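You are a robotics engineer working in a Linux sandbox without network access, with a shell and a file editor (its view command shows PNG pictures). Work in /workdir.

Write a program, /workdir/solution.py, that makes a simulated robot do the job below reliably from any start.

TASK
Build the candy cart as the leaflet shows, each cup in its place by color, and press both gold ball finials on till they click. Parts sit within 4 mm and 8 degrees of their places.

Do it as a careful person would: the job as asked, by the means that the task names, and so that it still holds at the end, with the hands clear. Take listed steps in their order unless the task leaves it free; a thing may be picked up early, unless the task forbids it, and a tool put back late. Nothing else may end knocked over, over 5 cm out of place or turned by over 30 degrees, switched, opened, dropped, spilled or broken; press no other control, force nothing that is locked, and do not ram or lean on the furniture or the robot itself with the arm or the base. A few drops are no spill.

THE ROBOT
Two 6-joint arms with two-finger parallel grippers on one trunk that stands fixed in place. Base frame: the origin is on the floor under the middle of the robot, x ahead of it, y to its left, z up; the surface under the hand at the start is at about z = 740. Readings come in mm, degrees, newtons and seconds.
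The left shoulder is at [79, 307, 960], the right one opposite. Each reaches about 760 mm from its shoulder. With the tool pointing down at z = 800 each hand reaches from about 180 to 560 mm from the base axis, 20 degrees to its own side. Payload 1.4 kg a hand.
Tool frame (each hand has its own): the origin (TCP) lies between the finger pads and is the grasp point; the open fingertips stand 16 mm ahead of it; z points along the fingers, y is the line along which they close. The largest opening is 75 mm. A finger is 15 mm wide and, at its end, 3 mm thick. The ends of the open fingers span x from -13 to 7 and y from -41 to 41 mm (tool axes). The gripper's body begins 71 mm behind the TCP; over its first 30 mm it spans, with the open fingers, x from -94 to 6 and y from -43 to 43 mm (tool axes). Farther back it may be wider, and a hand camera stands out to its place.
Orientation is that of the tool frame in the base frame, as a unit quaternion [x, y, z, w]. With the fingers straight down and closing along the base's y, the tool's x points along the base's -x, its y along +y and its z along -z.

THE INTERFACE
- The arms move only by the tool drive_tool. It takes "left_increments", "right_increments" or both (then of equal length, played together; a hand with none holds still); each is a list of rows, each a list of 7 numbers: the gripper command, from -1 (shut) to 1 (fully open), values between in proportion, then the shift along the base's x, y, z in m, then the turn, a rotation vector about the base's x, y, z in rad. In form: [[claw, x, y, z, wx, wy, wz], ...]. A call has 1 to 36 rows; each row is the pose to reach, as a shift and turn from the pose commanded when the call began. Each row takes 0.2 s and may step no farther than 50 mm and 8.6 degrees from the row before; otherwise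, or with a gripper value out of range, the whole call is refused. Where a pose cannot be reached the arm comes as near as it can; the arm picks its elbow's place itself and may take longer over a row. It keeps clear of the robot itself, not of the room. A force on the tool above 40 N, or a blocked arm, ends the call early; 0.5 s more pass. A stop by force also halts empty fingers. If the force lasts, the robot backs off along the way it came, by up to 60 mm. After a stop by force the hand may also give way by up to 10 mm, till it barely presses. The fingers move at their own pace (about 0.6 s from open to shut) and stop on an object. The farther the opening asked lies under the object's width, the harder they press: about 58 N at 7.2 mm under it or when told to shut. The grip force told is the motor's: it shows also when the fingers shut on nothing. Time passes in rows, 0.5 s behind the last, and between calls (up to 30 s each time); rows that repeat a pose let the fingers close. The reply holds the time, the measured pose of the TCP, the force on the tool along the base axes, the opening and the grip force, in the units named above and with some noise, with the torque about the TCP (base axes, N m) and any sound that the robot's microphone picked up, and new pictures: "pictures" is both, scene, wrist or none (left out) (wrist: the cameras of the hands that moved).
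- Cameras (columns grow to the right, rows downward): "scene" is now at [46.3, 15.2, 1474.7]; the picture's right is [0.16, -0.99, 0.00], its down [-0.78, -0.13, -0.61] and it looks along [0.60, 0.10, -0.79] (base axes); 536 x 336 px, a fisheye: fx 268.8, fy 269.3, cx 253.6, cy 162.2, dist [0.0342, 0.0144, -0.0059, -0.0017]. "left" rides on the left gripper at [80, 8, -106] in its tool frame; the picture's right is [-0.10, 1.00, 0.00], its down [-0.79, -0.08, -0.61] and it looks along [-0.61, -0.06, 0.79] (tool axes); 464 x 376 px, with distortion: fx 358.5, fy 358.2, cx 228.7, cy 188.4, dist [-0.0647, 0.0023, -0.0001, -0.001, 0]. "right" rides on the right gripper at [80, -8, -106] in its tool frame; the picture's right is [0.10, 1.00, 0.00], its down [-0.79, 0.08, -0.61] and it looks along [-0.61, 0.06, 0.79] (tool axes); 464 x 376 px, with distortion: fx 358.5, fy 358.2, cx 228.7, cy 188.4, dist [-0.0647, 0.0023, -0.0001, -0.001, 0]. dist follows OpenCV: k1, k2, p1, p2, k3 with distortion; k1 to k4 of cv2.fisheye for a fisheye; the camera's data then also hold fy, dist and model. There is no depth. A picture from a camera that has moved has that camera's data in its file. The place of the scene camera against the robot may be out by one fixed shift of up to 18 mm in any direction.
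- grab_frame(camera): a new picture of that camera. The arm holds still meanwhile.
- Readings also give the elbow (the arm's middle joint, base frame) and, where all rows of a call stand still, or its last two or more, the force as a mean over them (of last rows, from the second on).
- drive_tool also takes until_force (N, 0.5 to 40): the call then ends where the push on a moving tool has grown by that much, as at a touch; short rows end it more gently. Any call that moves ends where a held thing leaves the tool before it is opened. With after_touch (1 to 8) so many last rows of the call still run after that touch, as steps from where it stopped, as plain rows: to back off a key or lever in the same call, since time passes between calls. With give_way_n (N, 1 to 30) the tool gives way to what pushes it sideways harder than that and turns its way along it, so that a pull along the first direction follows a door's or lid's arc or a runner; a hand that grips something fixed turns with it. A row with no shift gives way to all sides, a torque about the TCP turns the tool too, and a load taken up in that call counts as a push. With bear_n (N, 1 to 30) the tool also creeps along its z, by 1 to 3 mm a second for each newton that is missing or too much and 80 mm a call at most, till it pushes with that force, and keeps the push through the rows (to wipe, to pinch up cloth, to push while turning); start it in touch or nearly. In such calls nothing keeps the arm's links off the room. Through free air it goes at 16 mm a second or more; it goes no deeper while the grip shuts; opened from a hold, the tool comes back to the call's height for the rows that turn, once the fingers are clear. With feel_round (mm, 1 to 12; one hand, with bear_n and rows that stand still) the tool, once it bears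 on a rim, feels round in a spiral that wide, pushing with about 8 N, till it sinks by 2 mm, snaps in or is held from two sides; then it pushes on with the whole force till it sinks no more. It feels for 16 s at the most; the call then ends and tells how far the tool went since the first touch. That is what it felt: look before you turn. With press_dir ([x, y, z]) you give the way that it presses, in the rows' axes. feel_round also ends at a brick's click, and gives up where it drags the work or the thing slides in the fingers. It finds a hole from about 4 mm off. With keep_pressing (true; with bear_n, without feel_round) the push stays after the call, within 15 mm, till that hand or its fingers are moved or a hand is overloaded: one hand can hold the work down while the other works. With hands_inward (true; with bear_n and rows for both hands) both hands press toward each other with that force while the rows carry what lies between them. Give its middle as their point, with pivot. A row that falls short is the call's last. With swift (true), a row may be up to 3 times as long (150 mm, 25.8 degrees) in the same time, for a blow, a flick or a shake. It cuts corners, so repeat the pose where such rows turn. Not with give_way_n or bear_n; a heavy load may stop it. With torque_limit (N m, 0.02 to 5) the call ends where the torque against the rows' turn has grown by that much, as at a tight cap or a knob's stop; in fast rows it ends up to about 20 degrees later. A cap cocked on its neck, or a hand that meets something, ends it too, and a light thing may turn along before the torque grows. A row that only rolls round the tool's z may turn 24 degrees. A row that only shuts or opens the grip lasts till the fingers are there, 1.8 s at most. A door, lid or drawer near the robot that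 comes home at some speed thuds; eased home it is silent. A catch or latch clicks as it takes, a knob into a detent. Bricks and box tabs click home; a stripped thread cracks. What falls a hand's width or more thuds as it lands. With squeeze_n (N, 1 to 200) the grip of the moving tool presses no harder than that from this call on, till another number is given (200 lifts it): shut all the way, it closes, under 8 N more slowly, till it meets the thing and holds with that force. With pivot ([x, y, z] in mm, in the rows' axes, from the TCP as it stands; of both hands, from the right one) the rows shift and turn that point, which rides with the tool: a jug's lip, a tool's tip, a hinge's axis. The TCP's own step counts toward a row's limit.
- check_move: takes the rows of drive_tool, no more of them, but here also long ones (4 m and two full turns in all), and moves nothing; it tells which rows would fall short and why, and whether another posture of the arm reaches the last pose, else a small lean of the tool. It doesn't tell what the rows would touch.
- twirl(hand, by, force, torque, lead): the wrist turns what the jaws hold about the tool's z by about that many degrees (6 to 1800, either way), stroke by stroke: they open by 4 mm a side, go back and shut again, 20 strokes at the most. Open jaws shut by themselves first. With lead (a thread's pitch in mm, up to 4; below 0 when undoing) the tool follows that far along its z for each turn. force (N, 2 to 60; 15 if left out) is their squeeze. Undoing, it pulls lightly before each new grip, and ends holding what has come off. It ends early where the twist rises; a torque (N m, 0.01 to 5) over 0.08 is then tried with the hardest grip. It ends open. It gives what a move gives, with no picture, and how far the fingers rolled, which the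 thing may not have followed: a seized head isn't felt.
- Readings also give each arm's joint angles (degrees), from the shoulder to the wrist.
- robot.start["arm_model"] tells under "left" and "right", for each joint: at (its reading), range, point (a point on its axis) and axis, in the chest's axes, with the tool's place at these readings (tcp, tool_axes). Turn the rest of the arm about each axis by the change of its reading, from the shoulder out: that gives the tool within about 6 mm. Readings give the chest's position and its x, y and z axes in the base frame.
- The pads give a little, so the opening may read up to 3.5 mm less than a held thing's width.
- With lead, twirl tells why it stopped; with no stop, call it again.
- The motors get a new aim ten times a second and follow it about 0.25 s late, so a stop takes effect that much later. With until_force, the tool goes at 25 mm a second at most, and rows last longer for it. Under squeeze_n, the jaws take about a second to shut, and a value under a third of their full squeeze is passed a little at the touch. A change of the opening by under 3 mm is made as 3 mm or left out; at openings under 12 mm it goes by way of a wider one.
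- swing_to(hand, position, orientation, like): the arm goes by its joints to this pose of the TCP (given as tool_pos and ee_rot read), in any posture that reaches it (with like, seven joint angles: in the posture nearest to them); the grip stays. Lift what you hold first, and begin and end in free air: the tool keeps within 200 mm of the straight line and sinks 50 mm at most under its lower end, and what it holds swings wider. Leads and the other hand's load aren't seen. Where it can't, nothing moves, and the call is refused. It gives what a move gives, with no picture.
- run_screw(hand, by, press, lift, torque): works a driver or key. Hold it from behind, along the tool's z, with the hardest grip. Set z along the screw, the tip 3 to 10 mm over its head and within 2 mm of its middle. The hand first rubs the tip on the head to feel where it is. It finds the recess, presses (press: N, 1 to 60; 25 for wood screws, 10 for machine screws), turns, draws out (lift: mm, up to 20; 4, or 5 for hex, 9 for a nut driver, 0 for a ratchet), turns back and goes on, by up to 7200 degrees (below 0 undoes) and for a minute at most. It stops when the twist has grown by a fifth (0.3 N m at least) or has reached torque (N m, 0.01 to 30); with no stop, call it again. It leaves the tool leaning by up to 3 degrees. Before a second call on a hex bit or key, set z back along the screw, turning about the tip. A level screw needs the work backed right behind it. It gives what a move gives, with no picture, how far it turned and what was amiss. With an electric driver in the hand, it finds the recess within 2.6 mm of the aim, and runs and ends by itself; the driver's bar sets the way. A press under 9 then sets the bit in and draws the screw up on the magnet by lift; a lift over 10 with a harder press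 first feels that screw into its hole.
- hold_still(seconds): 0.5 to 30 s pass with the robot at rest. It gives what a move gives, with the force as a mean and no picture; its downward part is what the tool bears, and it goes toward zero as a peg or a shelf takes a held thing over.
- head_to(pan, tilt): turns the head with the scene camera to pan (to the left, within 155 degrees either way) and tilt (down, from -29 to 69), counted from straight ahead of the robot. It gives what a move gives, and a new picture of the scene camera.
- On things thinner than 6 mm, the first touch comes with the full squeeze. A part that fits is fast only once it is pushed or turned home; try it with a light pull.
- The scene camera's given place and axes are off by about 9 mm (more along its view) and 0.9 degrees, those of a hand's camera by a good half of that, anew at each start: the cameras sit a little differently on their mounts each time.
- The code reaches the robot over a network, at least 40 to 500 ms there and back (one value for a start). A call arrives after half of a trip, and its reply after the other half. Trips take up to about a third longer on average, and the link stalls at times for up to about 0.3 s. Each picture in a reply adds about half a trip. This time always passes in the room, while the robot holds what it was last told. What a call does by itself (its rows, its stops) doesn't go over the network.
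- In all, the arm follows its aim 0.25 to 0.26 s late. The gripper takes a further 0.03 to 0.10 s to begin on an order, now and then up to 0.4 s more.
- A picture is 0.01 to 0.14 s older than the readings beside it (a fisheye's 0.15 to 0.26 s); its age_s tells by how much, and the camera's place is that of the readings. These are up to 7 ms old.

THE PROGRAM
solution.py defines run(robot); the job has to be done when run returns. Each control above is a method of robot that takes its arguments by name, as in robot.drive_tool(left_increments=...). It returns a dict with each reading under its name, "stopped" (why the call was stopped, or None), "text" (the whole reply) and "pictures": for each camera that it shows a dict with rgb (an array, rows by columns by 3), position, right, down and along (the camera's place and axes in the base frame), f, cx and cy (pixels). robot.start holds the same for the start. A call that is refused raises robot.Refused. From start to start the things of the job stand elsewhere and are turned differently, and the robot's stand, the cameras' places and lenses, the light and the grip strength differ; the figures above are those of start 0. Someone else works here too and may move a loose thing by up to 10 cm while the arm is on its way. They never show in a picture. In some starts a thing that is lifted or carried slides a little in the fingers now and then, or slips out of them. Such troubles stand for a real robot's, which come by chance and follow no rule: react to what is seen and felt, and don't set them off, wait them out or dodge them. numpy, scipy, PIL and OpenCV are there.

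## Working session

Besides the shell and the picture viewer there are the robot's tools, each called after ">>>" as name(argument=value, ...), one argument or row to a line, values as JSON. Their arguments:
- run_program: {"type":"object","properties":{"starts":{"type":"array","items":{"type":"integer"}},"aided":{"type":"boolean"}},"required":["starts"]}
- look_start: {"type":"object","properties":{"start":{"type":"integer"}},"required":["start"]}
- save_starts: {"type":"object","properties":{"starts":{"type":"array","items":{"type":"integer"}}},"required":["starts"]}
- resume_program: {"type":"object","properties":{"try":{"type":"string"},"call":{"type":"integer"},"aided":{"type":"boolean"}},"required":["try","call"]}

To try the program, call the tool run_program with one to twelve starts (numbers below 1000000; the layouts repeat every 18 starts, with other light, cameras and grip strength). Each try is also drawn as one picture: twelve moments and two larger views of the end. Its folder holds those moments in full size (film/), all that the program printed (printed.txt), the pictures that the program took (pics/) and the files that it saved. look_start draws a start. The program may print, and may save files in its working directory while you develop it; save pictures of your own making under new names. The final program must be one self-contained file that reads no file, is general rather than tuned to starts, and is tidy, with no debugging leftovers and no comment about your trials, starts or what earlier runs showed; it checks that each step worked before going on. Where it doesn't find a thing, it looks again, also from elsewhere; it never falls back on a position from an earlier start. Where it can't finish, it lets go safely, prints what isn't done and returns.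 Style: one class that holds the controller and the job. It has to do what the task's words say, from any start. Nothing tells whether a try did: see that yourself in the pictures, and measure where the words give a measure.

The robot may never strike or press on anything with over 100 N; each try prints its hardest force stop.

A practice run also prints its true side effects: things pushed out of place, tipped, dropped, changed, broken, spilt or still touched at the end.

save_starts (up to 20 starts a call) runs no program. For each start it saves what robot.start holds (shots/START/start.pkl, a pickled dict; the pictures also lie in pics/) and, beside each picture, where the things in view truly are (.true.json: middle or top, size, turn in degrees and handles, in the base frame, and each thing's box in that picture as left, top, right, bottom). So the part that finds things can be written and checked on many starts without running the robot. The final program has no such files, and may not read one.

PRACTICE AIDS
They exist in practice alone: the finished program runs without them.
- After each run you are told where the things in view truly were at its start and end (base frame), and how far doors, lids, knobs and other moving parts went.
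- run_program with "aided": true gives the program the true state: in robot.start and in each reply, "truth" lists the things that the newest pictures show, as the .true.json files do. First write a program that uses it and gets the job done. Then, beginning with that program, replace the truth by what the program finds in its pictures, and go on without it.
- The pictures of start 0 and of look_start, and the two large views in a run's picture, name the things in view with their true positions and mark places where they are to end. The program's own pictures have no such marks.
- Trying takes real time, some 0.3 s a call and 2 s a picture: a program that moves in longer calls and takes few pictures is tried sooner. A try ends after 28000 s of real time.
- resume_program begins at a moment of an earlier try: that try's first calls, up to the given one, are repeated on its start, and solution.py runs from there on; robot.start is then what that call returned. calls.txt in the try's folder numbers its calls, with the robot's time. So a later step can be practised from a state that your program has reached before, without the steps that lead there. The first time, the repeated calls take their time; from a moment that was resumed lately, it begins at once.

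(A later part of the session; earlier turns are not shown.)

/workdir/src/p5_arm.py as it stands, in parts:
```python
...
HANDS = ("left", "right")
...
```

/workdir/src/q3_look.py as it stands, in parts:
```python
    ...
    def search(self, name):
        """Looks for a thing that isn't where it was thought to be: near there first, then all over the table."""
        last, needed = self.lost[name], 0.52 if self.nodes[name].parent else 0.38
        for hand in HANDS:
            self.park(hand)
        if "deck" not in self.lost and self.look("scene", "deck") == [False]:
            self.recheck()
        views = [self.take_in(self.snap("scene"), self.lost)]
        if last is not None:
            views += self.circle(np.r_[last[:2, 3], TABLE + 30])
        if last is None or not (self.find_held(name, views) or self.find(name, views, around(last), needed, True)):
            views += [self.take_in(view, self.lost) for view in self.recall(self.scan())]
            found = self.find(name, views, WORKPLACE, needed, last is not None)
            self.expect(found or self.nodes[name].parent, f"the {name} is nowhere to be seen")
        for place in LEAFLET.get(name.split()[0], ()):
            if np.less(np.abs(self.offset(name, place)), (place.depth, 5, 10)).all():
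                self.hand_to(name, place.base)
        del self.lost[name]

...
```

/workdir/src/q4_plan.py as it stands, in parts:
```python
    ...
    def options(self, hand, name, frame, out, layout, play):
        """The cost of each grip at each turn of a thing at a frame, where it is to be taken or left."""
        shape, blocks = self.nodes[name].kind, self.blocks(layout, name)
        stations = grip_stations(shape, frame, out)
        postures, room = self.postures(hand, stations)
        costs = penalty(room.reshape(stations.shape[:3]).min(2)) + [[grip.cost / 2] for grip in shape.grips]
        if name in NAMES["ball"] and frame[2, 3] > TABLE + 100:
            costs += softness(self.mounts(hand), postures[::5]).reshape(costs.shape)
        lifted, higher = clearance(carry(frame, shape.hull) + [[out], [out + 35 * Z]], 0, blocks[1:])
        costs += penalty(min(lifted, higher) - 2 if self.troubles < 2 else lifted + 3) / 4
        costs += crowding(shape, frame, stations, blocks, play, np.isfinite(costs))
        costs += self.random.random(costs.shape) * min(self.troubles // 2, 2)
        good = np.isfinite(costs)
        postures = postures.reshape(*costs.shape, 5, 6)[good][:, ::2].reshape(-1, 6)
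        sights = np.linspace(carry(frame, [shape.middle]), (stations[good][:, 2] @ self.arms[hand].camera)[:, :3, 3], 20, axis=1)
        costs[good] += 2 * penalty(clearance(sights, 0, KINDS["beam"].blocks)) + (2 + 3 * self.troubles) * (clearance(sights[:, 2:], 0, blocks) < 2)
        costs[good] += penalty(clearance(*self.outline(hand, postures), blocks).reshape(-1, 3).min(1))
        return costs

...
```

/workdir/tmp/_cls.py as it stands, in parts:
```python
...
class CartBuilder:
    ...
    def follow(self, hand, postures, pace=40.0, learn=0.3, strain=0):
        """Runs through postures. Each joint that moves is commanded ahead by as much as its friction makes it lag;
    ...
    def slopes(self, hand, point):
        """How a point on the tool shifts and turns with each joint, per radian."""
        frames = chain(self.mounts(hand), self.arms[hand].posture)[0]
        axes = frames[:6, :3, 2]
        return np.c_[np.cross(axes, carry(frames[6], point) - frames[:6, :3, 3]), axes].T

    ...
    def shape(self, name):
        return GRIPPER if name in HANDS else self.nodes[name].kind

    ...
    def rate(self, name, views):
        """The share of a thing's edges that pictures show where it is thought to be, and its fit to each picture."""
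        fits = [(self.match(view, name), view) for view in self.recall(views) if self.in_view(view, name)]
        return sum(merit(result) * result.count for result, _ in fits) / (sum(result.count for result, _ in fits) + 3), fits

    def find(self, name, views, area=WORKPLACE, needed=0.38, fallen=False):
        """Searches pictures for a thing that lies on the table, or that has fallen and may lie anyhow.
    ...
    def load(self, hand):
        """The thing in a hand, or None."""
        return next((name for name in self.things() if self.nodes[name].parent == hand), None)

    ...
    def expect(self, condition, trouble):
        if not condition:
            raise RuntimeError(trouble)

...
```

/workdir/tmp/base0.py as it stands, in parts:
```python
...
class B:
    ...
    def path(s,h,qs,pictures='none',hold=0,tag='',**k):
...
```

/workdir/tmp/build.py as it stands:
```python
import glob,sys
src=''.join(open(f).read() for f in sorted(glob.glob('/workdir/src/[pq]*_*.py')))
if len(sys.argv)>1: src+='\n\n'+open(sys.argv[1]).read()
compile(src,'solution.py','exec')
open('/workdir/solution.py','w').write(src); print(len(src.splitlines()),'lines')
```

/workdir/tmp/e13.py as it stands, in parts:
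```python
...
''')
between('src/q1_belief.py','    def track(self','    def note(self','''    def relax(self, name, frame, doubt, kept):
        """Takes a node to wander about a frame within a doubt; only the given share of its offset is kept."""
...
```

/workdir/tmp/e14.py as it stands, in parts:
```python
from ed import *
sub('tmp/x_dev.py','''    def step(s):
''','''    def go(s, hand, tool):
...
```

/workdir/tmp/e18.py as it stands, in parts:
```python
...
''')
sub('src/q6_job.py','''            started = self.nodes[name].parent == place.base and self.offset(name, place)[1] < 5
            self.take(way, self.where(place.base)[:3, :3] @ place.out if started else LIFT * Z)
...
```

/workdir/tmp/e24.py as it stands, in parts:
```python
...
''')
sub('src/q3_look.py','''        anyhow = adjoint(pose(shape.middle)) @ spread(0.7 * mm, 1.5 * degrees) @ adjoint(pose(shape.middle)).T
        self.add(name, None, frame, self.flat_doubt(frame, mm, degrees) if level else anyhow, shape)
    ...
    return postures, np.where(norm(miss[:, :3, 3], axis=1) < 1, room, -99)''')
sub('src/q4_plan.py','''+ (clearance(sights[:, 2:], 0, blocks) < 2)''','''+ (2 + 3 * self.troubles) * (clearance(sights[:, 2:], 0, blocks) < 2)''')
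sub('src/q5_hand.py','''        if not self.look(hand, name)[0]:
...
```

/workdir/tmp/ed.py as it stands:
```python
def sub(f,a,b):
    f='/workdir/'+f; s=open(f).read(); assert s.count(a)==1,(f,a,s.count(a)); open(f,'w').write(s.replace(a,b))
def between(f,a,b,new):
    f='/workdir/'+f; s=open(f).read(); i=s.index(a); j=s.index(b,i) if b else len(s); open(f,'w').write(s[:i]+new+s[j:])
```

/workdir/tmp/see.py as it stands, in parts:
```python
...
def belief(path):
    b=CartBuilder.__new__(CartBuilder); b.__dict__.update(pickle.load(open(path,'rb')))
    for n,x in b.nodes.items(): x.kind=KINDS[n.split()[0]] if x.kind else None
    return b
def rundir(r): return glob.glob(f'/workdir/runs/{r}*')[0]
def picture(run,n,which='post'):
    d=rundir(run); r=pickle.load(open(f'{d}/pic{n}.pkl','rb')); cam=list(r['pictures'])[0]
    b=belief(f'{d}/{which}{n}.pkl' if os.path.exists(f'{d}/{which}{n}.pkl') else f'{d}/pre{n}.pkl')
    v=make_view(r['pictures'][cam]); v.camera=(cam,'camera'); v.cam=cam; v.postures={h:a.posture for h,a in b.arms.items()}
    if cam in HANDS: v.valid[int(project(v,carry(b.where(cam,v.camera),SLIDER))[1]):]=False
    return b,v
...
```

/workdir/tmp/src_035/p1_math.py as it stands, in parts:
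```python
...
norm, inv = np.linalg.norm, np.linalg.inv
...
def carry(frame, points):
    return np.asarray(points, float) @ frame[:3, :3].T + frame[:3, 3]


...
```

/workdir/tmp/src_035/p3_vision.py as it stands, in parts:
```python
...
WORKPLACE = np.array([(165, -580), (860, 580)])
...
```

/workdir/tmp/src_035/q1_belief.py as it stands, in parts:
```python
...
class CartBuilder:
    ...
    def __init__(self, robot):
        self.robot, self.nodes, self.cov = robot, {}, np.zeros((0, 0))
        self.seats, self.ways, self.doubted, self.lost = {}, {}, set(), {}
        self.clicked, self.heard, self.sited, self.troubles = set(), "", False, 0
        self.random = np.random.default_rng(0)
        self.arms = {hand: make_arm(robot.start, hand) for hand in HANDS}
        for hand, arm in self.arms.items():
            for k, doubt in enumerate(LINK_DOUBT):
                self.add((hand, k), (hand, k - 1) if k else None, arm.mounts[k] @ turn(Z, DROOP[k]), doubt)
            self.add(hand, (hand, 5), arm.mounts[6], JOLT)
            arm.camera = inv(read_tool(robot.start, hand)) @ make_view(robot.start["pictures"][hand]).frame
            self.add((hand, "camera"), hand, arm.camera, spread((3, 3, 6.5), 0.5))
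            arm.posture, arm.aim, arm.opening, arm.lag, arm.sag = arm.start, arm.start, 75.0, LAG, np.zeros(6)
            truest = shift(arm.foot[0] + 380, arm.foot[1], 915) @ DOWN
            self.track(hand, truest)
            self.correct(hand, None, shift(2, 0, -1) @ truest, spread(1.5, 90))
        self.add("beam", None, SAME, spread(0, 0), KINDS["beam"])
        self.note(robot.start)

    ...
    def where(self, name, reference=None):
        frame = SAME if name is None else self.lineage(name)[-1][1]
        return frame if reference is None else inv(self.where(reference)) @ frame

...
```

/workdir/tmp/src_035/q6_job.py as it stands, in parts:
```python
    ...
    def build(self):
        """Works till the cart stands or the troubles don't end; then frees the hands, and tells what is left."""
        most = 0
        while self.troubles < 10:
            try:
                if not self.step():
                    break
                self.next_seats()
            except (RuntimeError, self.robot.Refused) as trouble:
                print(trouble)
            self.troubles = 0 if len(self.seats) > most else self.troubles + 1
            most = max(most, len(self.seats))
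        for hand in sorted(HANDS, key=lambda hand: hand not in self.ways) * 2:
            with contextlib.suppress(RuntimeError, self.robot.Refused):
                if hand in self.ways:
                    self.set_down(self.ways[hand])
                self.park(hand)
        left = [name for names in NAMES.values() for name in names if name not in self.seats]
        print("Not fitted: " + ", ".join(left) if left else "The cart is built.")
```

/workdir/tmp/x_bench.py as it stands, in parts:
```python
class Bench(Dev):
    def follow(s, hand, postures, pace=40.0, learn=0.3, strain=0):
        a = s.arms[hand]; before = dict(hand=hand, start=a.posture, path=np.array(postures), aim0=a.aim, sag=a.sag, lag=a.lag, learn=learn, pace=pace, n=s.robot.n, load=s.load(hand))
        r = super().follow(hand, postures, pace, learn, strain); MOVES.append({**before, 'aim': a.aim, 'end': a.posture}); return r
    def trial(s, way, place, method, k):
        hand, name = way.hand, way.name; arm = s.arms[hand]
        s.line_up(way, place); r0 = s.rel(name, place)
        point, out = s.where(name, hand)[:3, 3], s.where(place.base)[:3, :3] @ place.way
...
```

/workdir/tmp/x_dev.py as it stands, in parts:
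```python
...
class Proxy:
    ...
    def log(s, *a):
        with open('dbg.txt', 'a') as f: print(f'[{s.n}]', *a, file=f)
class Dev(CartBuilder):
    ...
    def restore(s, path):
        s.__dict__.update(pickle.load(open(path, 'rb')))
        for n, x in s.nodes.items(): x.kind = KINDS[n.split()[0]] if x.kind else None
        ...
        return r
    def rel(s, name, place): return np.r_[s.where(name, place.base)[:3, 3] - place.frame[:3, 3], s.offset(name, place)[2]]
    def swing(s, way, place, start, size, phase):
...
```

```bash
cd /workdir/tmp; export OMP_NUM_THREADS=1; cat > e25.py <<'E'
from ed import *
sub('src/q4_plan.py','''        costs += self.random.random(costs.shape) * min(self.troubles // 2, 2)
''','''        for tool in self.mishaps[hand]:
            apart = inv(tool) @ stations[:, :, 0]
            costs += 3 * np.exp(5 * np.einsum("...ii", apart) - 20) * (norm(apart[..., :3, 3], axis=2) < 60)
''')
sub('src/q4_plan.py','(2 + 3 * self.troubles) * (clearance','2 * (clearance')
sub('src/q4_plan.py','''where it is to be taken or left."""''','''where it is to be taken or left.
        It is higher where the hand would stand much as it stood at a mishap."""''')
sub('src/q1_belief.py','''        self.random = np.random.default_rng(0)
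''','''        self.mishaps, self.random = {hand: [] for hand in HANDS}, np.random.default_rng(0)
''')
sub('src/q6_job.py','''                print(trouble)
''','''                print(trouble)
                for hand in HANDS:
                    self.mishaps[hand].append(self.where(hand))
''')
sub('tmp/see.py',"b.__dict__.update(pickle","b.mishaps={h:[] for h in HANDS}; b.__dict__.update(pickle")
sub('tmp/x_dev.py',"        s.__dict__.update(pickle","        s.mishaps={h:[] for h in HANDS}; s.__dict__.update(pickle")
E
python3 e25.py; sed -n 235,383p ../src/p3_vision.py; cat lost.py; ls ../runs/036_start68 | grep "^pic" | sed 's/pic//;s/.pkl//' | sort -n | head -14 | tr '\n' ' '
```

```text
    tones, (width, height) = balanced(view), view.size
    light = tones.mean(2)
    usual = likeness(tones, MAT) * np.exp(100 * (cv2.blur(light, (5, 5)) ** 2 - cv2.blur(light ** 2, (5, 5))))
    known = cv2.dilate(drawn.near, np.ones((5, 5))) > 0
    for offset in ((0, 0), (2, 2), (2, -2), (-2, 2), (-2, -2)):
        usual[known] = np.maximum(usual[known], likeness(tones[known], drawn.colours[np.roll(drawn.face, offset, (0, 1))[known]]))
    lines = rays(view, np.stack(np.meshgrid(range(width), range(height)), -1)) @ camera[:3, :3].T
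    heights = np.where(drawn.near > 0, camera[2, 3] + lines[..., 2] / np.maximum(drawn.near, 1e-6), 0)
    return SimpleNamespace(tones=tones, usual=usual, heights=np.where(view.valid, cv2.dilate(heights, np.ones((5, 5))), np.inf),
                           ground=camera[:3, 3] + lines * (TABLE - camera[2, 3]) / np.minimum(lines[..., 2:], -1e-3),
                           lens=np.c_[np.diag([view.f, view.f, 0])[:, :2], [*view.centre, 1]] @ inv(camera)[:3],
                           eye=camera[:3, 3], f=view.f, drawn=drawn)


def table_outline(sight):
    """The part of the table that a picture shows, as rows (x, y, 1) that give a point's distance inside each edge."""
    grid = np.array([[5, 0, 100], [0, 5, -700], [0, 0, TABLE], [0, 0, 1.0]])
    green = np.float32((sight.tones[..., 1] - sight.tones[..., ::2].max(2) > 0.08) & (sight.heights < TABLE))
    green = cv2.warpPerspective(green, sight.lens @ grid, (160, 280), flags=cv2.WARP_INVERSE_MAP) > 0.5
    _, labels, sizes, _ = cv2.connectedComponentsWithStats(cv2.morphologyEx(np.uint8(green), cv2.MORPH_OPEN, np.ones((5, 5))))
    return -ConvexHull(np.argwhere((labels > 0) & (sizes[labels, 4] > 400))[:, ::-1] * 5 + grid[:2, 2]).equations


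def inland(table, points):
    """For each row of points, how far they keep inside the table's edges."""
    return (points[..., :2] @ table[:, :2].T + table[:, 2]).min((-2, -1))


def plan_view(bodies, cell):
    """A drawing of bodies from far above, with the point that each pixel shows."""
    view = SimpleNamespace(f=2e4 / cell, centre=np.array([110, 110]), size=np.array([221, 221]),
                           valid=np.ones((221, 221), bool), frame=shift(z=2e4) @ turn(X, 180))
    drawn = render(view, [(mesh, inv(view.frame) @ frame) for mesh, frame in bodies])
    v, u = np.mgrid[-110:111, -110:111]
    drawn.points = np.dstack([cell * u, -cell * v, 2e4 - 1 / np.maximum(drawn.near, 1e-9)])
    return drawn


def probes(bodies, radius):
    """Points that tell bodies from above, as (x, y, z, colour, inside): some on them, and some around them."""
    cell = max(radius / 50, 0.7)
    drawn = plan_view(bodies, cell)
    away, (rows, columns) = distance_transform_edt(drawn.face == 0, return_indices=True)
    found = []
    for inside, mask, count in ((True, away == 0, 60), (False, np.abs(away * cell - 6 - radius / 20) < cell, 30)):
        v, u = np.nonzero(mask)
        for k in np.random.default_rng(0).permutation(len(v))[:count]:
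            nearest = rows[v[k], u[k]], columns[v[k], u[k]]
            colour = tuple(np.round(drawn.colours[drawn.face[nearest]] / 12) * 12)
            found.append((*drawn.points[v[k], u[k], :2], 6 * round(drawn.points[nearest][2] / 6), colour, inside))
    return found


def sweep(sights, bodies, radius, period, area):
    """The likeliest places of bodies within an area, as (score, frame)."""
    cell = np.clip(radius / 14, 2.5, 8)
    border = int(2.2 * radius / cell) + 4
    inner = (np.ptp(area, axis=0) / cell).astype(int)
    corner, points = area[0] - border * cell, probes(bodies, radius)
    maps = {point[2:]: np.zeros((*(inner[::-1] + 2 * border), 2), np.float32) for point in points}
    for sight in sights:
        evidence = {colour: likeness(sight.tones, colour) - sight.usual for colour in {point[3] for point in points}}
        for (z, colour, inside), total in maps.items():
            plane = sight.lens @ [[cell, 0, corner[0]], [0, cell, corner[1]], [0, 0, z], [0, 0, 1]]
            clear = np.float32(sight.heights < z)
            total += cv2.warpPerspective(np.dstack([evidence[colour] * clear * (1 if inside else -1), clear]), plane,
                                         total.shape[1::-1], flags=cv2.WARP_INVERSE_MAP | cv2.INTER_LINEAR)
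    maps = {key: total[..., 0] / np.maximum(total[..., 1], min(len(sights), 1.6)) for key, total in maps.items()}
    yaws, scores = np.arange(0, period, np.clip(500 / radius, 4, 20)), []
    for yaw in yaws:
        parts = np.zeros((2, *inner[::-1]), np.float32)
        for point in points:
            u, v = np.round(turn(Z, yaw)[:2, :2] @ point[:2] / cell).astype(int) + border
            parts[int(point[4])] += maps[point[2:]][v:v + inner[1], u:u + inner[0]]
        scores.append(parts[1] / 90 + np.minimum(parts[0] / 90, parts[1] / 120))
    scores, places, crowded = np.array(scores), [], np.zeros(inner[::-1])
    for _ in range(10):
        k, v, u = np.unravel_index((scores - crowded).argmax(), scores.shape)
        crowded += 0.06 * (norm(np.indices(crowded.shape).T - [v, u], axis=2).T < 80 / cell)
        places.append((scores[k, v, u], shift(*area[0] + cell * np.array([u, v])) @ turn(Z, yaws[k])))
        near = int(max(radius / 4, 14) / cell)
        scores[np.abs(wrap(yaws - yaws[k], period)) < 50, max(v - near, 0):v + near + 1, max(u - near, 0):u + near + 1] = -1
    return places


def skin(shape, random):
    """Points all over a thing, given from its middle and in random order, and the faces on which they lie."""
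    points, faces = [], []
    for side in (turn(axis, angle) for axis, angle in ((X, 0), (X, 90), (X, 180), (X, 270), (Y, 90), (Y, 270))):
        drawn = plan_view([(shape.mesh, side @ pose(-shape.middle))], shape.radius / 100)
        points.append(carry(inv(side), drawn.points[drawn.face > 0]))
        faces.append(drawn.face[drawn.face > 0] - 1)
    some = random.permutation(sum(map(len, faces)))[:400]
    return np.vstack(points)[some], np.concatenate(faces)[some]


def jolted(frames, mm, radians, random):
    """The frames, each shifted and turned at random by about so much."""
    steps = np.tile(np.eye(4), (len(frames), 1, 1))
    sizes = np.exp(random.normal(0, 0.7, (len(frames), 1)))
    steps[:, :3, 3] = random.normal(0, mm, (len(frames), 3)) * sizes
    steps[:, :3, :3] = Rotation.from_rotvec(random.normal(0, radians, (len(frames), 3)) * sizes).as_matrix()
    return frames @ steps


def tumble(sights, shape, area, table, random):
    """The likeliest places of a thing that may lie any way up and on anything, as (score, frame).
    Many frames are tried; the best of them then creep to where the thing covers most of its colours."""
    points, faces = skin(shape, random)
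    colours, tints = np.unique(shape.mesh.colours[faces], axis=0, return_inverse=True)
    evidence = []
    for sight in sights:
        usual = np.maximum(sight.usual, 0.8 * likeness(sight.tones, 0.5 * sight.drawn.colours[sight.drawn.face]))
        layers = np.dstack([likeness(sight.tones, shade * colour) - usual for colour in colours for shade in (0.45, 0.85)])
        evidence.append(np.where(inland(table, sight.ground[..., None, None, :]) > 8, layers, np.minimum(layers, 0)))

    def scores(frames, maps, count):
        spots, normals = carry_all(frames, points[:count]), shape.mesh.normals[faces[:count]] @ frames[:, :3, :3].transpose(0, 2, 1)
        layers = 2 * tints.ravel()[:count] + (normals[..., 2] > 0.35)
        total = -np.maximum(TABLE - 2 - spots[..., 2].min(1), 0) / 30
        for sight, image in zip(sights, maps):
            pixels = spots @ sight.lens[:, :3].T + sight.lens[:, 3]
            u, v = np.clip(pixels[..., :2] / np.maximum(pixels[..., 2:], 1), 0, np.array(image.shape[1::-1]) - 1).astype(int).transpose(2, 0, 1)
            facing = np.maximum(normals @ unit(sight.eye - frames[:, :3, 3])[..., None], 0)[..., 0]
            total += 4 * (facing * image[v, u, layers] * (spots[..., 2] > sight.heights[v, u] - 4)).mean(1) / len(sights)
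        return total

    frames = np.tile(np.eye(4), (int(np.ptp(area, axis=0).prod() / 5), 1, 1))
    frames[:, :3, :3] = Rotation.from_quat(random.normal(size=(len(frames), 4))).as_matrix()
    frames[:, :3, 3] = np.c_[random.uniform(*area, (len(frames), 2)), TABLE + 5 + random.exponential(35, len(frames))]
    for size, kept, count in ((0.2, 400, 40), (0.1, 200, 80), (0.04, 80, 160), (0.015, 30, 400)):
        blurs = [size * max(shape.radius, 30) * sight.f / norm(sight.eye - [*area.mean(0), TABLE]) for sight in sights]
        maps = [cv2.GaussianBlur(np.maximum(image, -0.0015 / size ** 2), (0, 0), max(blur / 2, 0.5))
                for image, blur in zip(evidence, blurs)]
        frames, crowds = frames[np.argsort(-scores(frames, maps, count))], collections.defaultdict(itertools.count)
        ranks = np.array([next(crowds[tuple(cell)]) for cell in frames[:, :2, 3] // 50])
        frames = frames[np.argsort(ranks > kept / 4, kind="stable")[:kept]]
        for _ in range(16):
            tries = np.concatenate([frames, jolted(np.tile(frames, (11, 1, 1)), size * max(shape.radius, 20) / 2, size * 1.5, random)])
            best = scores(tries, maps, count).reshape(12, -1).argmax(0)
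            frames = tries.reshape(12, -1, 4, 4)[best, np.arange(kept)]
    flips = np.array([SAME] + [turn(axis, angle) for axis in (X, Y, Z) for angle in (90, 180, 270)])
    frames, places = (frames[:, None] @ flips).reshape(-1, 4, 4), []
    for score, frame in sorted(zip(scores(frames, maps, count), frames @ pose(-shape.middle)), key=lambda place: -place[0]):
        if len(places) < 12 and all(norm((frame @ shape.turns - other) * [20, 20, 20, 1], axis=(1, 2)).min() > 14 for _, other in places):
            places.append((score, frame))
    return places


from see import *
run=sys.argv[1]; name=sys.argv[2].replace('_',' '); T=shift(*eval(sys.argv[3])); ims=[]
for n in range(*eval(sys.argv[4])):
    if not os.path.exists(f'{rundir(run)}/pic{n}.pkl'): continue
    b0,v=picture(run,n,'pre'); b=belief(f'{rundir(run)}/ck{sys.argv[5]}.pkl'); list(itertools.islice(b.recall([v]),1)); b.lay(name,T)
    c=project(v,carry(b.where(name,v.camera),b.shape(name).middle)); 
    if not b.in_view(v,name): continue
    r=b.match(v,name); h=25; s=75/h; M=np.array([[s,0,75-s*c[0]],[0,s,75-s*c[1]]]); im=cv2.warpAffine(np.ascontiguousarray(bright(v.image)[...,::-1]),M,(150,150),flags=cv2.INTER_CUBIC)
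    cv2.putText(im,f'{n}{v.cam[0]} {r.score:.2f}/{r.count}',(2,12),0,0.4,(0,255,255)); ims.append(im)
grid(ims,'/tmp/see.png',8)
s 4 7 9 11 13 15 19 21 23 25 27 29 33 
```

```bash
cd /workdir/tmp; export OMP_NUM_THREADS=1; python3 lost.py 036_start68 pin_2 "(326,-198,734)" "(0,62)" 30; cat > f4.py <<'E'
from see import *
import time
run='036_start68'; b=belief(f'{rundir(run)}/ck30.pkl')
for lo,hi in ((0,31),(31,61)):
  views=[picture(run,n,'pre')[1] for n in range(lo,hi) if os.path.exists(f'{rundir(run)}/pic{n}.pkl')]
  for fallen in (False,True):
    b=belief(f'{rundir(run)}/ck{hi-1}.pkl'); t=time.time(); rate=b.rate; log=[]
    def r(name,views):
        x=rate(name,views); T=b.where(name); log.append((round(x[0],2),carry(T,b.shape(name).middle).round().tolist(),round(T[2,2],1))); return x
    b.rate=r; f=b.find('pin 2',views,WORKPLACE,0.38,fallen); print(lo,fallen,f,b.where('pin 2')[:3,2:].T.round(1).tolist(),sorted(log,reverse=True)[:4],len(log),round(time.time()-t))
E
python3 f4.py
```

```text
Traceback (most recent call last):
  File "/workdir/tmp/lost.py", line 5, in <module>
    b0,v=picture(run,n,'pre'); b=belief(f'{rundir(run)}/ck{sys.argv[5]}.pkl'); list(itertools.islice(b.recall([v]),1)); b.lay(name,T)
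                                 ~~~~~~^^^^^^^^^^^^^^^^^^^^^^^^^^^^^^^^^^^^^^
  File "/workdir/tmp/see.py", line 4, in belief
    b=CartBuilder.__new__(CartBuilder); b.mishaps={h:[] for h in HANDS}; b.__dict__.update(pickle.load(open(path,'rb')))
                                                                                                       ~~~~^^^^^^^^^^^
FileNotFoundError: [Errno 2] No such file or directory: '/workdir/runs/036_start68/ck30.pkl'
Traceback (most recent call last):
  File "/workdir/tmp/f4.py", line 3, in <module>
    run='036_start68'; b=belief(f'{rundir(run)}/ck30.pkl')
                         ~~~~~~^^^^^^^^^^^^^^^^^^^^^^^^^^^
  File "/workdir/tmp/see.py", line 4, in belief
    b=CartBuilder.__new__(CartBuilder); b.mishaps={h:[] for h in HANDS}; b.__dict__.update(pickle.load(open(path,'rb')))
                                                                                                       ~~~~^^^^^^^^^^^
FileNotFoundError: [Errno 2] No such file or directory: '/workdir/runs/036_start68/ck30.pkl'
```

View /tmp/see.png

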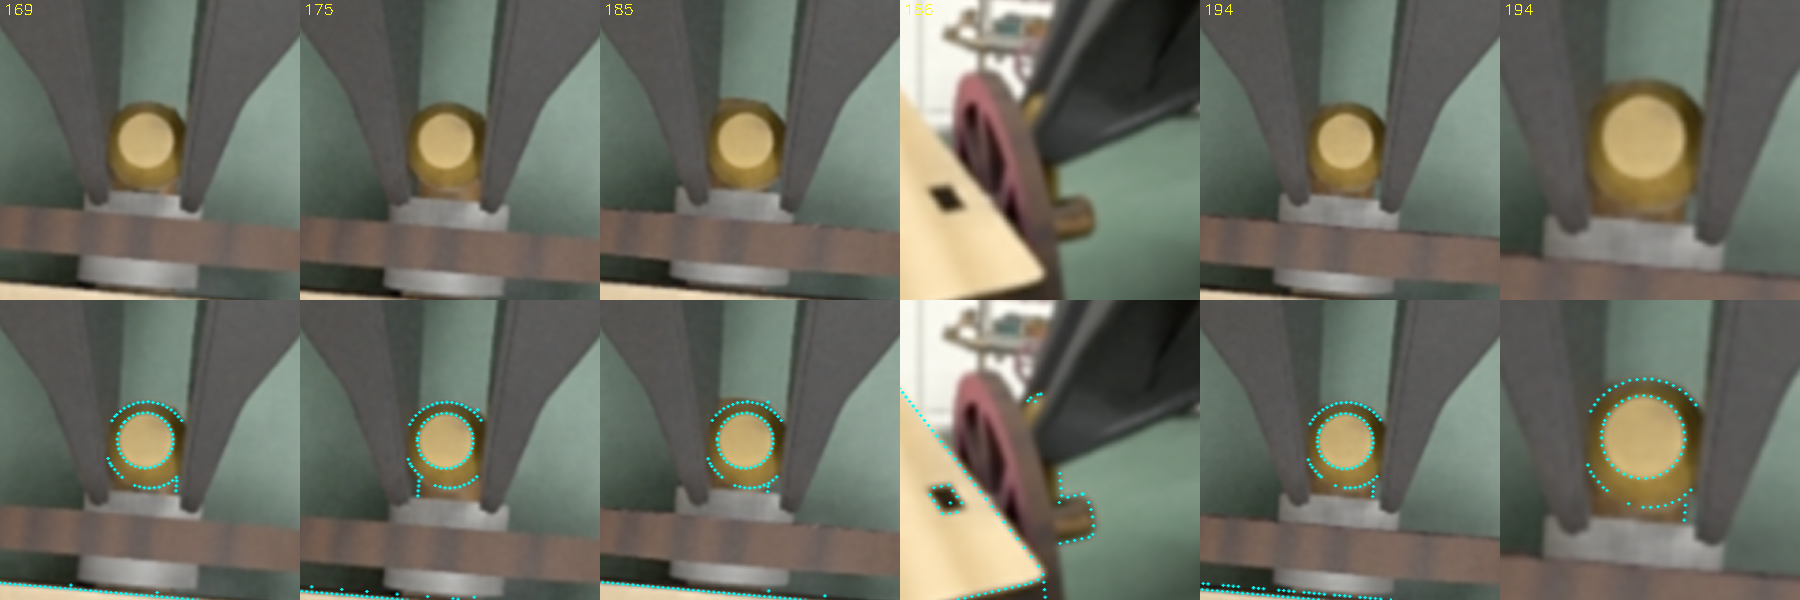

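```bash
cd /workdir/tmp; export OMP_NUM_THREADS=1; python3 lost.py 036_start68 pin_2 "(326,-198,734)" "(0,62)" 60; sed -i 's/ck30/ck60/; s/ck{hi-1}/ck60/' f4.py; python3 f4.py
```

```text
0 False False [[0.0, 0.0, 1.0], [0.0, 0.0, 5000.0]] [(np.float64(0.49), [322.0, -200.0, 746.0], np.float64(0.0)), (np.float64(0.39), [331.0, -198.0, 746.0], np.float64(0.0)), (np.float64(0.27), [320.0, -195.0, 746.0], np.float64(0.0)), (np.float64(0.25), [325.0, -200.0, 754.0], np.float64(-1.0))] 5 3
0 True True [[1.0, 0.0, 0.0], [308.1, -199.6, 746.3]] [(np.float64(0.49), [322.0, -200.0, 746.0], np.float64(0.0)), (np.float64(0.39), [331.0, -198.0, 746.0], np.float64(0.0)), (np.float64(0.27), [320.0, -195.0, 746.0], np.float64(0.0)), (np.float64(0.25), [325.0, -200.0, 754.0], np.float64(-1.0))] 5 13
31 False False [[0.0, 0.0, 1.0], [0.0, 0.0, 5000.0]] [(np.float64(0.53), [322.0, -200.0, 746.0], np.float64(0.0)), (np.float64(0.38), [331.0, -198.0, 746.0], np.float64(0.0)), (np.float64(0.28), [320.0, -195.0, 746.0], np.float64(0.0)), (np.float64(0.27), [325.0, -200.0, 754.0], np.float64(-1.0))] 7 4
31 True True [[1.0, 0.1, 0.0], [308.8, -200.2, 746.3]] [(np.float64(0.53), [322.0, -200.0, 746.0], np.float64(0.0)), (np.float64(0.38), [331.0, -198.0, 746.0], np.float64(0.0)), (np.float64(0.28), [320.0, -195.0, 746.0], np.float64(0.0)), (np.float64(0.27), [325.0, -200.0, 754.0], np.float64(-1.0))] 7 17
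```

View /tmp/see.png

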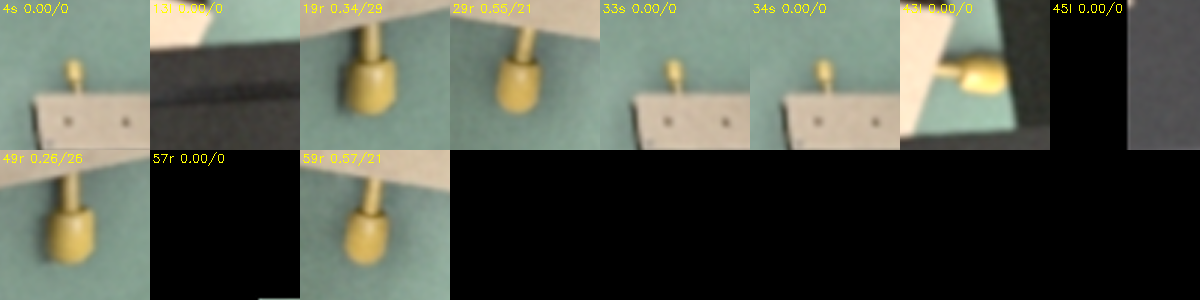

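```bash
cd /workdir/tmp; export OMP_NUM_THREADS=1; python3 - <<'E'
from ed import *
sub('src/q3_look.py','''            found = self.find(name, views, WORKPLACE, needed, last is not None)
            self.expect(found or self.nodes[name].parent, f"the {name} is nowhere to be seen")
''','''            self.expect(self.find(name, views, WORKPLACE, needed, True) or self.nodes[name].parent, f"the {name} is nowhere to be seen")
''')
E
cat > lag.py <<'E'
from see import *
run,hand,lo,hi=sys.argv[1],sys.argv[2],int(sys.argv[3]),int(sys.argv[4]); last=None; np.set_printoptions(precision=2,suppress=True,linewidth=200)
for n in range(lo,hi):
    f=f'{rundir(run)}/pre{n}.pkl'
    if os.path.exists(f):
        b=belief(f); a=b.arms[hand]
        if last is None or norm(a.posture-last)>0.05: print(n,'q',a.posture.round(1),'aim-q',a.aim-a.posture,'lag',a.lag,'sag',a.sag)
        last=a.posture
name=b.load(hand); print(np.radians(b.where('deck')[:3,:3].T@b.slopes(hand,b.where(name,hand)[:3,3])[:3])); print(a.limits.T)
E
python3 lag.py 036_start69 left 196 330
```

```text
196 q [ 46.4  48.3  81.4  50.7  98.8 -90.2] aim-q [-0.06 -1.2  -0.41  0.52 -0.18  0.15] lag [0.19 0.73 0.64 0.4  0.44 0.38] sag [-0.03 -0.24 -0.12 -0.   -0.07  0.11]
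198 q [ 43.9  60.8  48.6  71.4 100.  -89.2] aim-q [-0.27  0.96 -1.16  0.96  0.26  0.41] lag [0.2  0.81 0.74 0.47 0.45 0.38] sag [-0.06  0.06 -0.51  0.26 -0.06  0.05]
200 q [ 43.7  61.6  49.3  70.2 100.5 -89.2] aim-q [-0.14  0.65  0.74 -0.13  0.29  0.4 ] lag [0.2  0.81 0.71 0.43 0.45 0.38] sag [-0.04  0.15 -0.64  0.39 -0.07  0.02]
208 q [ 43.8  62.9  47.3  71.7 100.4 -89.6] aim-q [-0.08 -0.46  0.74 -0.26  0.38 -0.32] lag [0.2  0.81 0.71 0.43 0.45 0.38] sag [-0.06  0.18 -0.43  0.16  0.06  0.05]
219 q [ 44.2  61.8  49.9  69.4 101.2 -89. ] aim-q [ 0.01 -1.24  0.71 -0.12 -0.48 -0.29] lag [0.2  0.81 0.69 0.43 0.45 0.37] sag [-0.05  0.   -0.34 -0.04  0.02  0.  ]
227 q [ 44.   61.1  50.3  69.4 100.4 -89.5] aim-q [ 0.   -0.91 -0.29  0.52  0.   -0.36] lag [0.2  0.81 0.69 0.43 0.45 0.37] sag [-0.03  0.1  -0.53  0.24  0.07 -0.01]
237 q [ 44.2  62.2  51.7  66.2 102.  -88.8] aim-q [ 0.08  0.81  0.82  0.38 -0.74  0.06] lag [0.2  0.81 0.69 0.43 0.45 0.38] sag [-0.05  0.08 -0.6   0.26 -0.11 -0.13]
241 q [ 44.1  61.9  49.2  68.6 102.  -88.9] aim-q [ 0.06 -1.17 -0.38  0.64 -0.12 -0.12] lag [0.2  0.81 0.69 0.43 0.45 0.38] sag [-0.05  0.08 -0.6   0.26 -0.11 -0.13]
244 q [ 44.4  61.4  50.7  69.9 101.8 -89.1] aim-q [ 0.2  -1.45  1.11 -0.22 -0.52 -0.47] lag [0.2  0.83 0.71 0.43 0.45 0.38] sag [-0.05 -0.01 -0.52  0.06 -0.06 -0.13]
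252 q [ 44.3  61.3  49.9  70.2 100.9 -89.4] aim-q [ 0.01 -0.32  0.44 -0.   -0.54 -0.38] lag [0.2  0.83 0.71 0.43 0.45 0.41] sag [-0.04  0.04 -0.5   0.04 -0.05 -0.1 ]
262 q [ 44.6  61.3  51.7  67.8 102.4 -89. ] aim-q [ 0.01  0.52  1.4  -0.67 -0.72 -0.43] lag [0.2  0.83 0.71 0.43 0.45 0.42] sag [-0.06  0.05 -0.46  0.02 -0.02 -0.01]
266 q [ 44.7  61.1  51.5  68.6 102.2 -89.1] aim-q [ 0.07 -1.17  0.64 -0.17 -0.43 -0.29] lag [0.2  0.83 0.67 0.43 0.45 0.42] sag [-0.09  0.1  -0.62  0.21  0.01  0.01]
277 q [ 44.7  61.4  51.6  68.1 102.8 -89. ] aim-q [-0.05  0.69 -0.15  0.16 -0.73 -0.22] lag [0.2  0.83 0.67 0.43 0.45 0.41] sag [-0.06  0.19 -0.59  0.24  0.02  0.03]
281 q [ 44.7  61.2  51.4  68.7 102.8 -88.6] aim-q [-0.05 -1.21  0.75 -0.19 -0.52  0.18] lag [0.2  0.83 0.65 0.43 0.45 0.41] sag [-0.07  0.17 -0.67  0.36  0.02 -0.08]
292 q [ 44.7  61.7  52.3  67.  103.1 -88.9] aim-q [ 0.07 -0.91  0.31  0.39 -0.49 -0.11] lag [0.2  0.83 0.65 0.43 0.45 0.41] sag [-0.08  0.3  -0.77  0.39  0.05  0.01]
295 q [ 44.9  60.1  56.2  63.9 103.1 -90.1] aim-q [ 0.18 -1.25  0.89  0.57 -0.45 -0.23] lag [0.2  0.83 0.65 0.43 0.45 0.41] sag [-0.08  0.3  -0.77  0.39  0.05  0.01]
301 q [ 45.1  58.8  56.   66.2 103.1 -90.3] aim-q [ 0.23 -1.23  0.8  -0.07 -0.56 -0.33] lag [0.2  0.84 0.65 0.43 0.45 0.41] sag [-0.05  0.25 -0.8   0.5   0.03 -0.01]
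307 q [ 44.8  59.3  54.8  67.5 102.4 -91.2] aim-q [ 0.04 -1.46  0.39  0.07 -0.11 -0.45] lag [0.2  0.84 0.65 0.43 0.45 0.41] sag [-0.02  0.03 -0.7   0.46 -0.04 -0.11]
313 q [ 45.1  59.2  56.   65.4 103.4 -90. ] aim-q [ 0.17 -1.41  1.58 -0.79  0.3   0.09] lag [0.2  0.84 0.65 0.43 0.45 0.41] sag [-0.04 -0.02 -0.66  0.18 -0.06 -0.11]
316 q [ 45.1  59.3  56.7  64.  103.3 -90.2] aim-q [ 0.29 -1.13  1.34 -0.13 -0.59 -0.41] lag [0.2  0.84 0.65 0.43 0.45 0.41] sag [-0.04 -0.02 -0.66  0.18 -0.06 -0.11]
319 q [ 45.1  59.3  57.5  62.9 103.  -90.3] aim-q [ 0.23 -0.03  1.01  0.2  -0.39 -0.07] lag [0.2  0.84 0.65 0.43 0.45 0.41] sag [-0.04 -0.02 -0.66  0.18 -0.06 -0.11]
322 q [ 45.1  59.   58.8  62.4 103.  -90.4] aim-q [ 0.26 -0.7  -0.06  1.4  -0.1  -0.04] lag [0.2  0.84 0.65 0.43 0.45 0.41] sag [-0.04 -0.02 -0.66  0.18 -0.06 -0.11]
324 q [ 45.1  59.   58.9  62.4 103.  -90.4] aim-q [ 0.26 -0.66 -0.09  1.42 -0.1  -0.02] lag [0.2  0.84 0.65 0.43 0.45 0.41] sag [-0.04 -0.02 -0.66  0.18 -0.06 -0.11]
329 q [ 44.9  58.7  55.   66.2 103.  -90.4] aim-q [ 0.1  -1.75  0.96 -0.43 -0.05 -0.09] lag [0.2  0.84 0.65 0.43 0.45 0.41] sag [-0.04 -0.02 -0.66  0.18 -0.06 -0.11]
[[ 0.68  2.73  5.03  4.29 -0.74  0.65]
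 [ 8.8  -0.75 -1.31 -1.1  -3.05 -0.16]
 [-0.03 -8.36 -4.41 -0.08  1.55 -0.01]]
[[-148.  -88.    2.  -88.    2. -118.]
 [ 173.  118.  175.   88.  178.  118.]]
```

```bash
cd /workdir/tmp; export OMP_NUM_THREADS=1; python3 - <<'E'
from ed import *
sub('tmp/x_dev.py','''    def rel(s''','''    def follow(s, hand, postures, pace=40.0, learn=0.3, strain=0):
        import sys; a = s.arms[hand]; q0, aim0, lag, sag = a.posture, a.aim, a.lag, a.sag; r = super().follow(hand, postures, pace, learn, strain)
        f = sys._getframe(1); who = f.f_code.co_name + '<' + f.f_back.f_code.co_name
        with open('moves.pkl', 'ab') as o: pickle.dump(dict(n=s.robot.n, hand=hand, q0=q0, aim0=aim0, lag=lag, sag=sag, path=np.array(postures), pace=pace, learn=learn, strain=strain, aim=a.aim, q=a.posture, who=who, load=s.load(hand), halted=bool(r['halted']), mounts=a.mounts if s.robot.n < 6 else None), o)
        return r
    def rel(s''')
E
python3 build.py x_dev.py; cat cfg.json; timeout 300 python3 dry.py 17 | cut -c1-200
```

```text
2311 lines
{}
The cart is built.
17 256 2068 deckrNone wheel2l wheel1r pin1l pin2r handlel tealr oranger purpler rail1l rail2l upright2l upright1l canopyr ball2r ball1r boardl ['[214] !! soft r [0.]', '[228] !! soft r [0.]'] [255] **
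```

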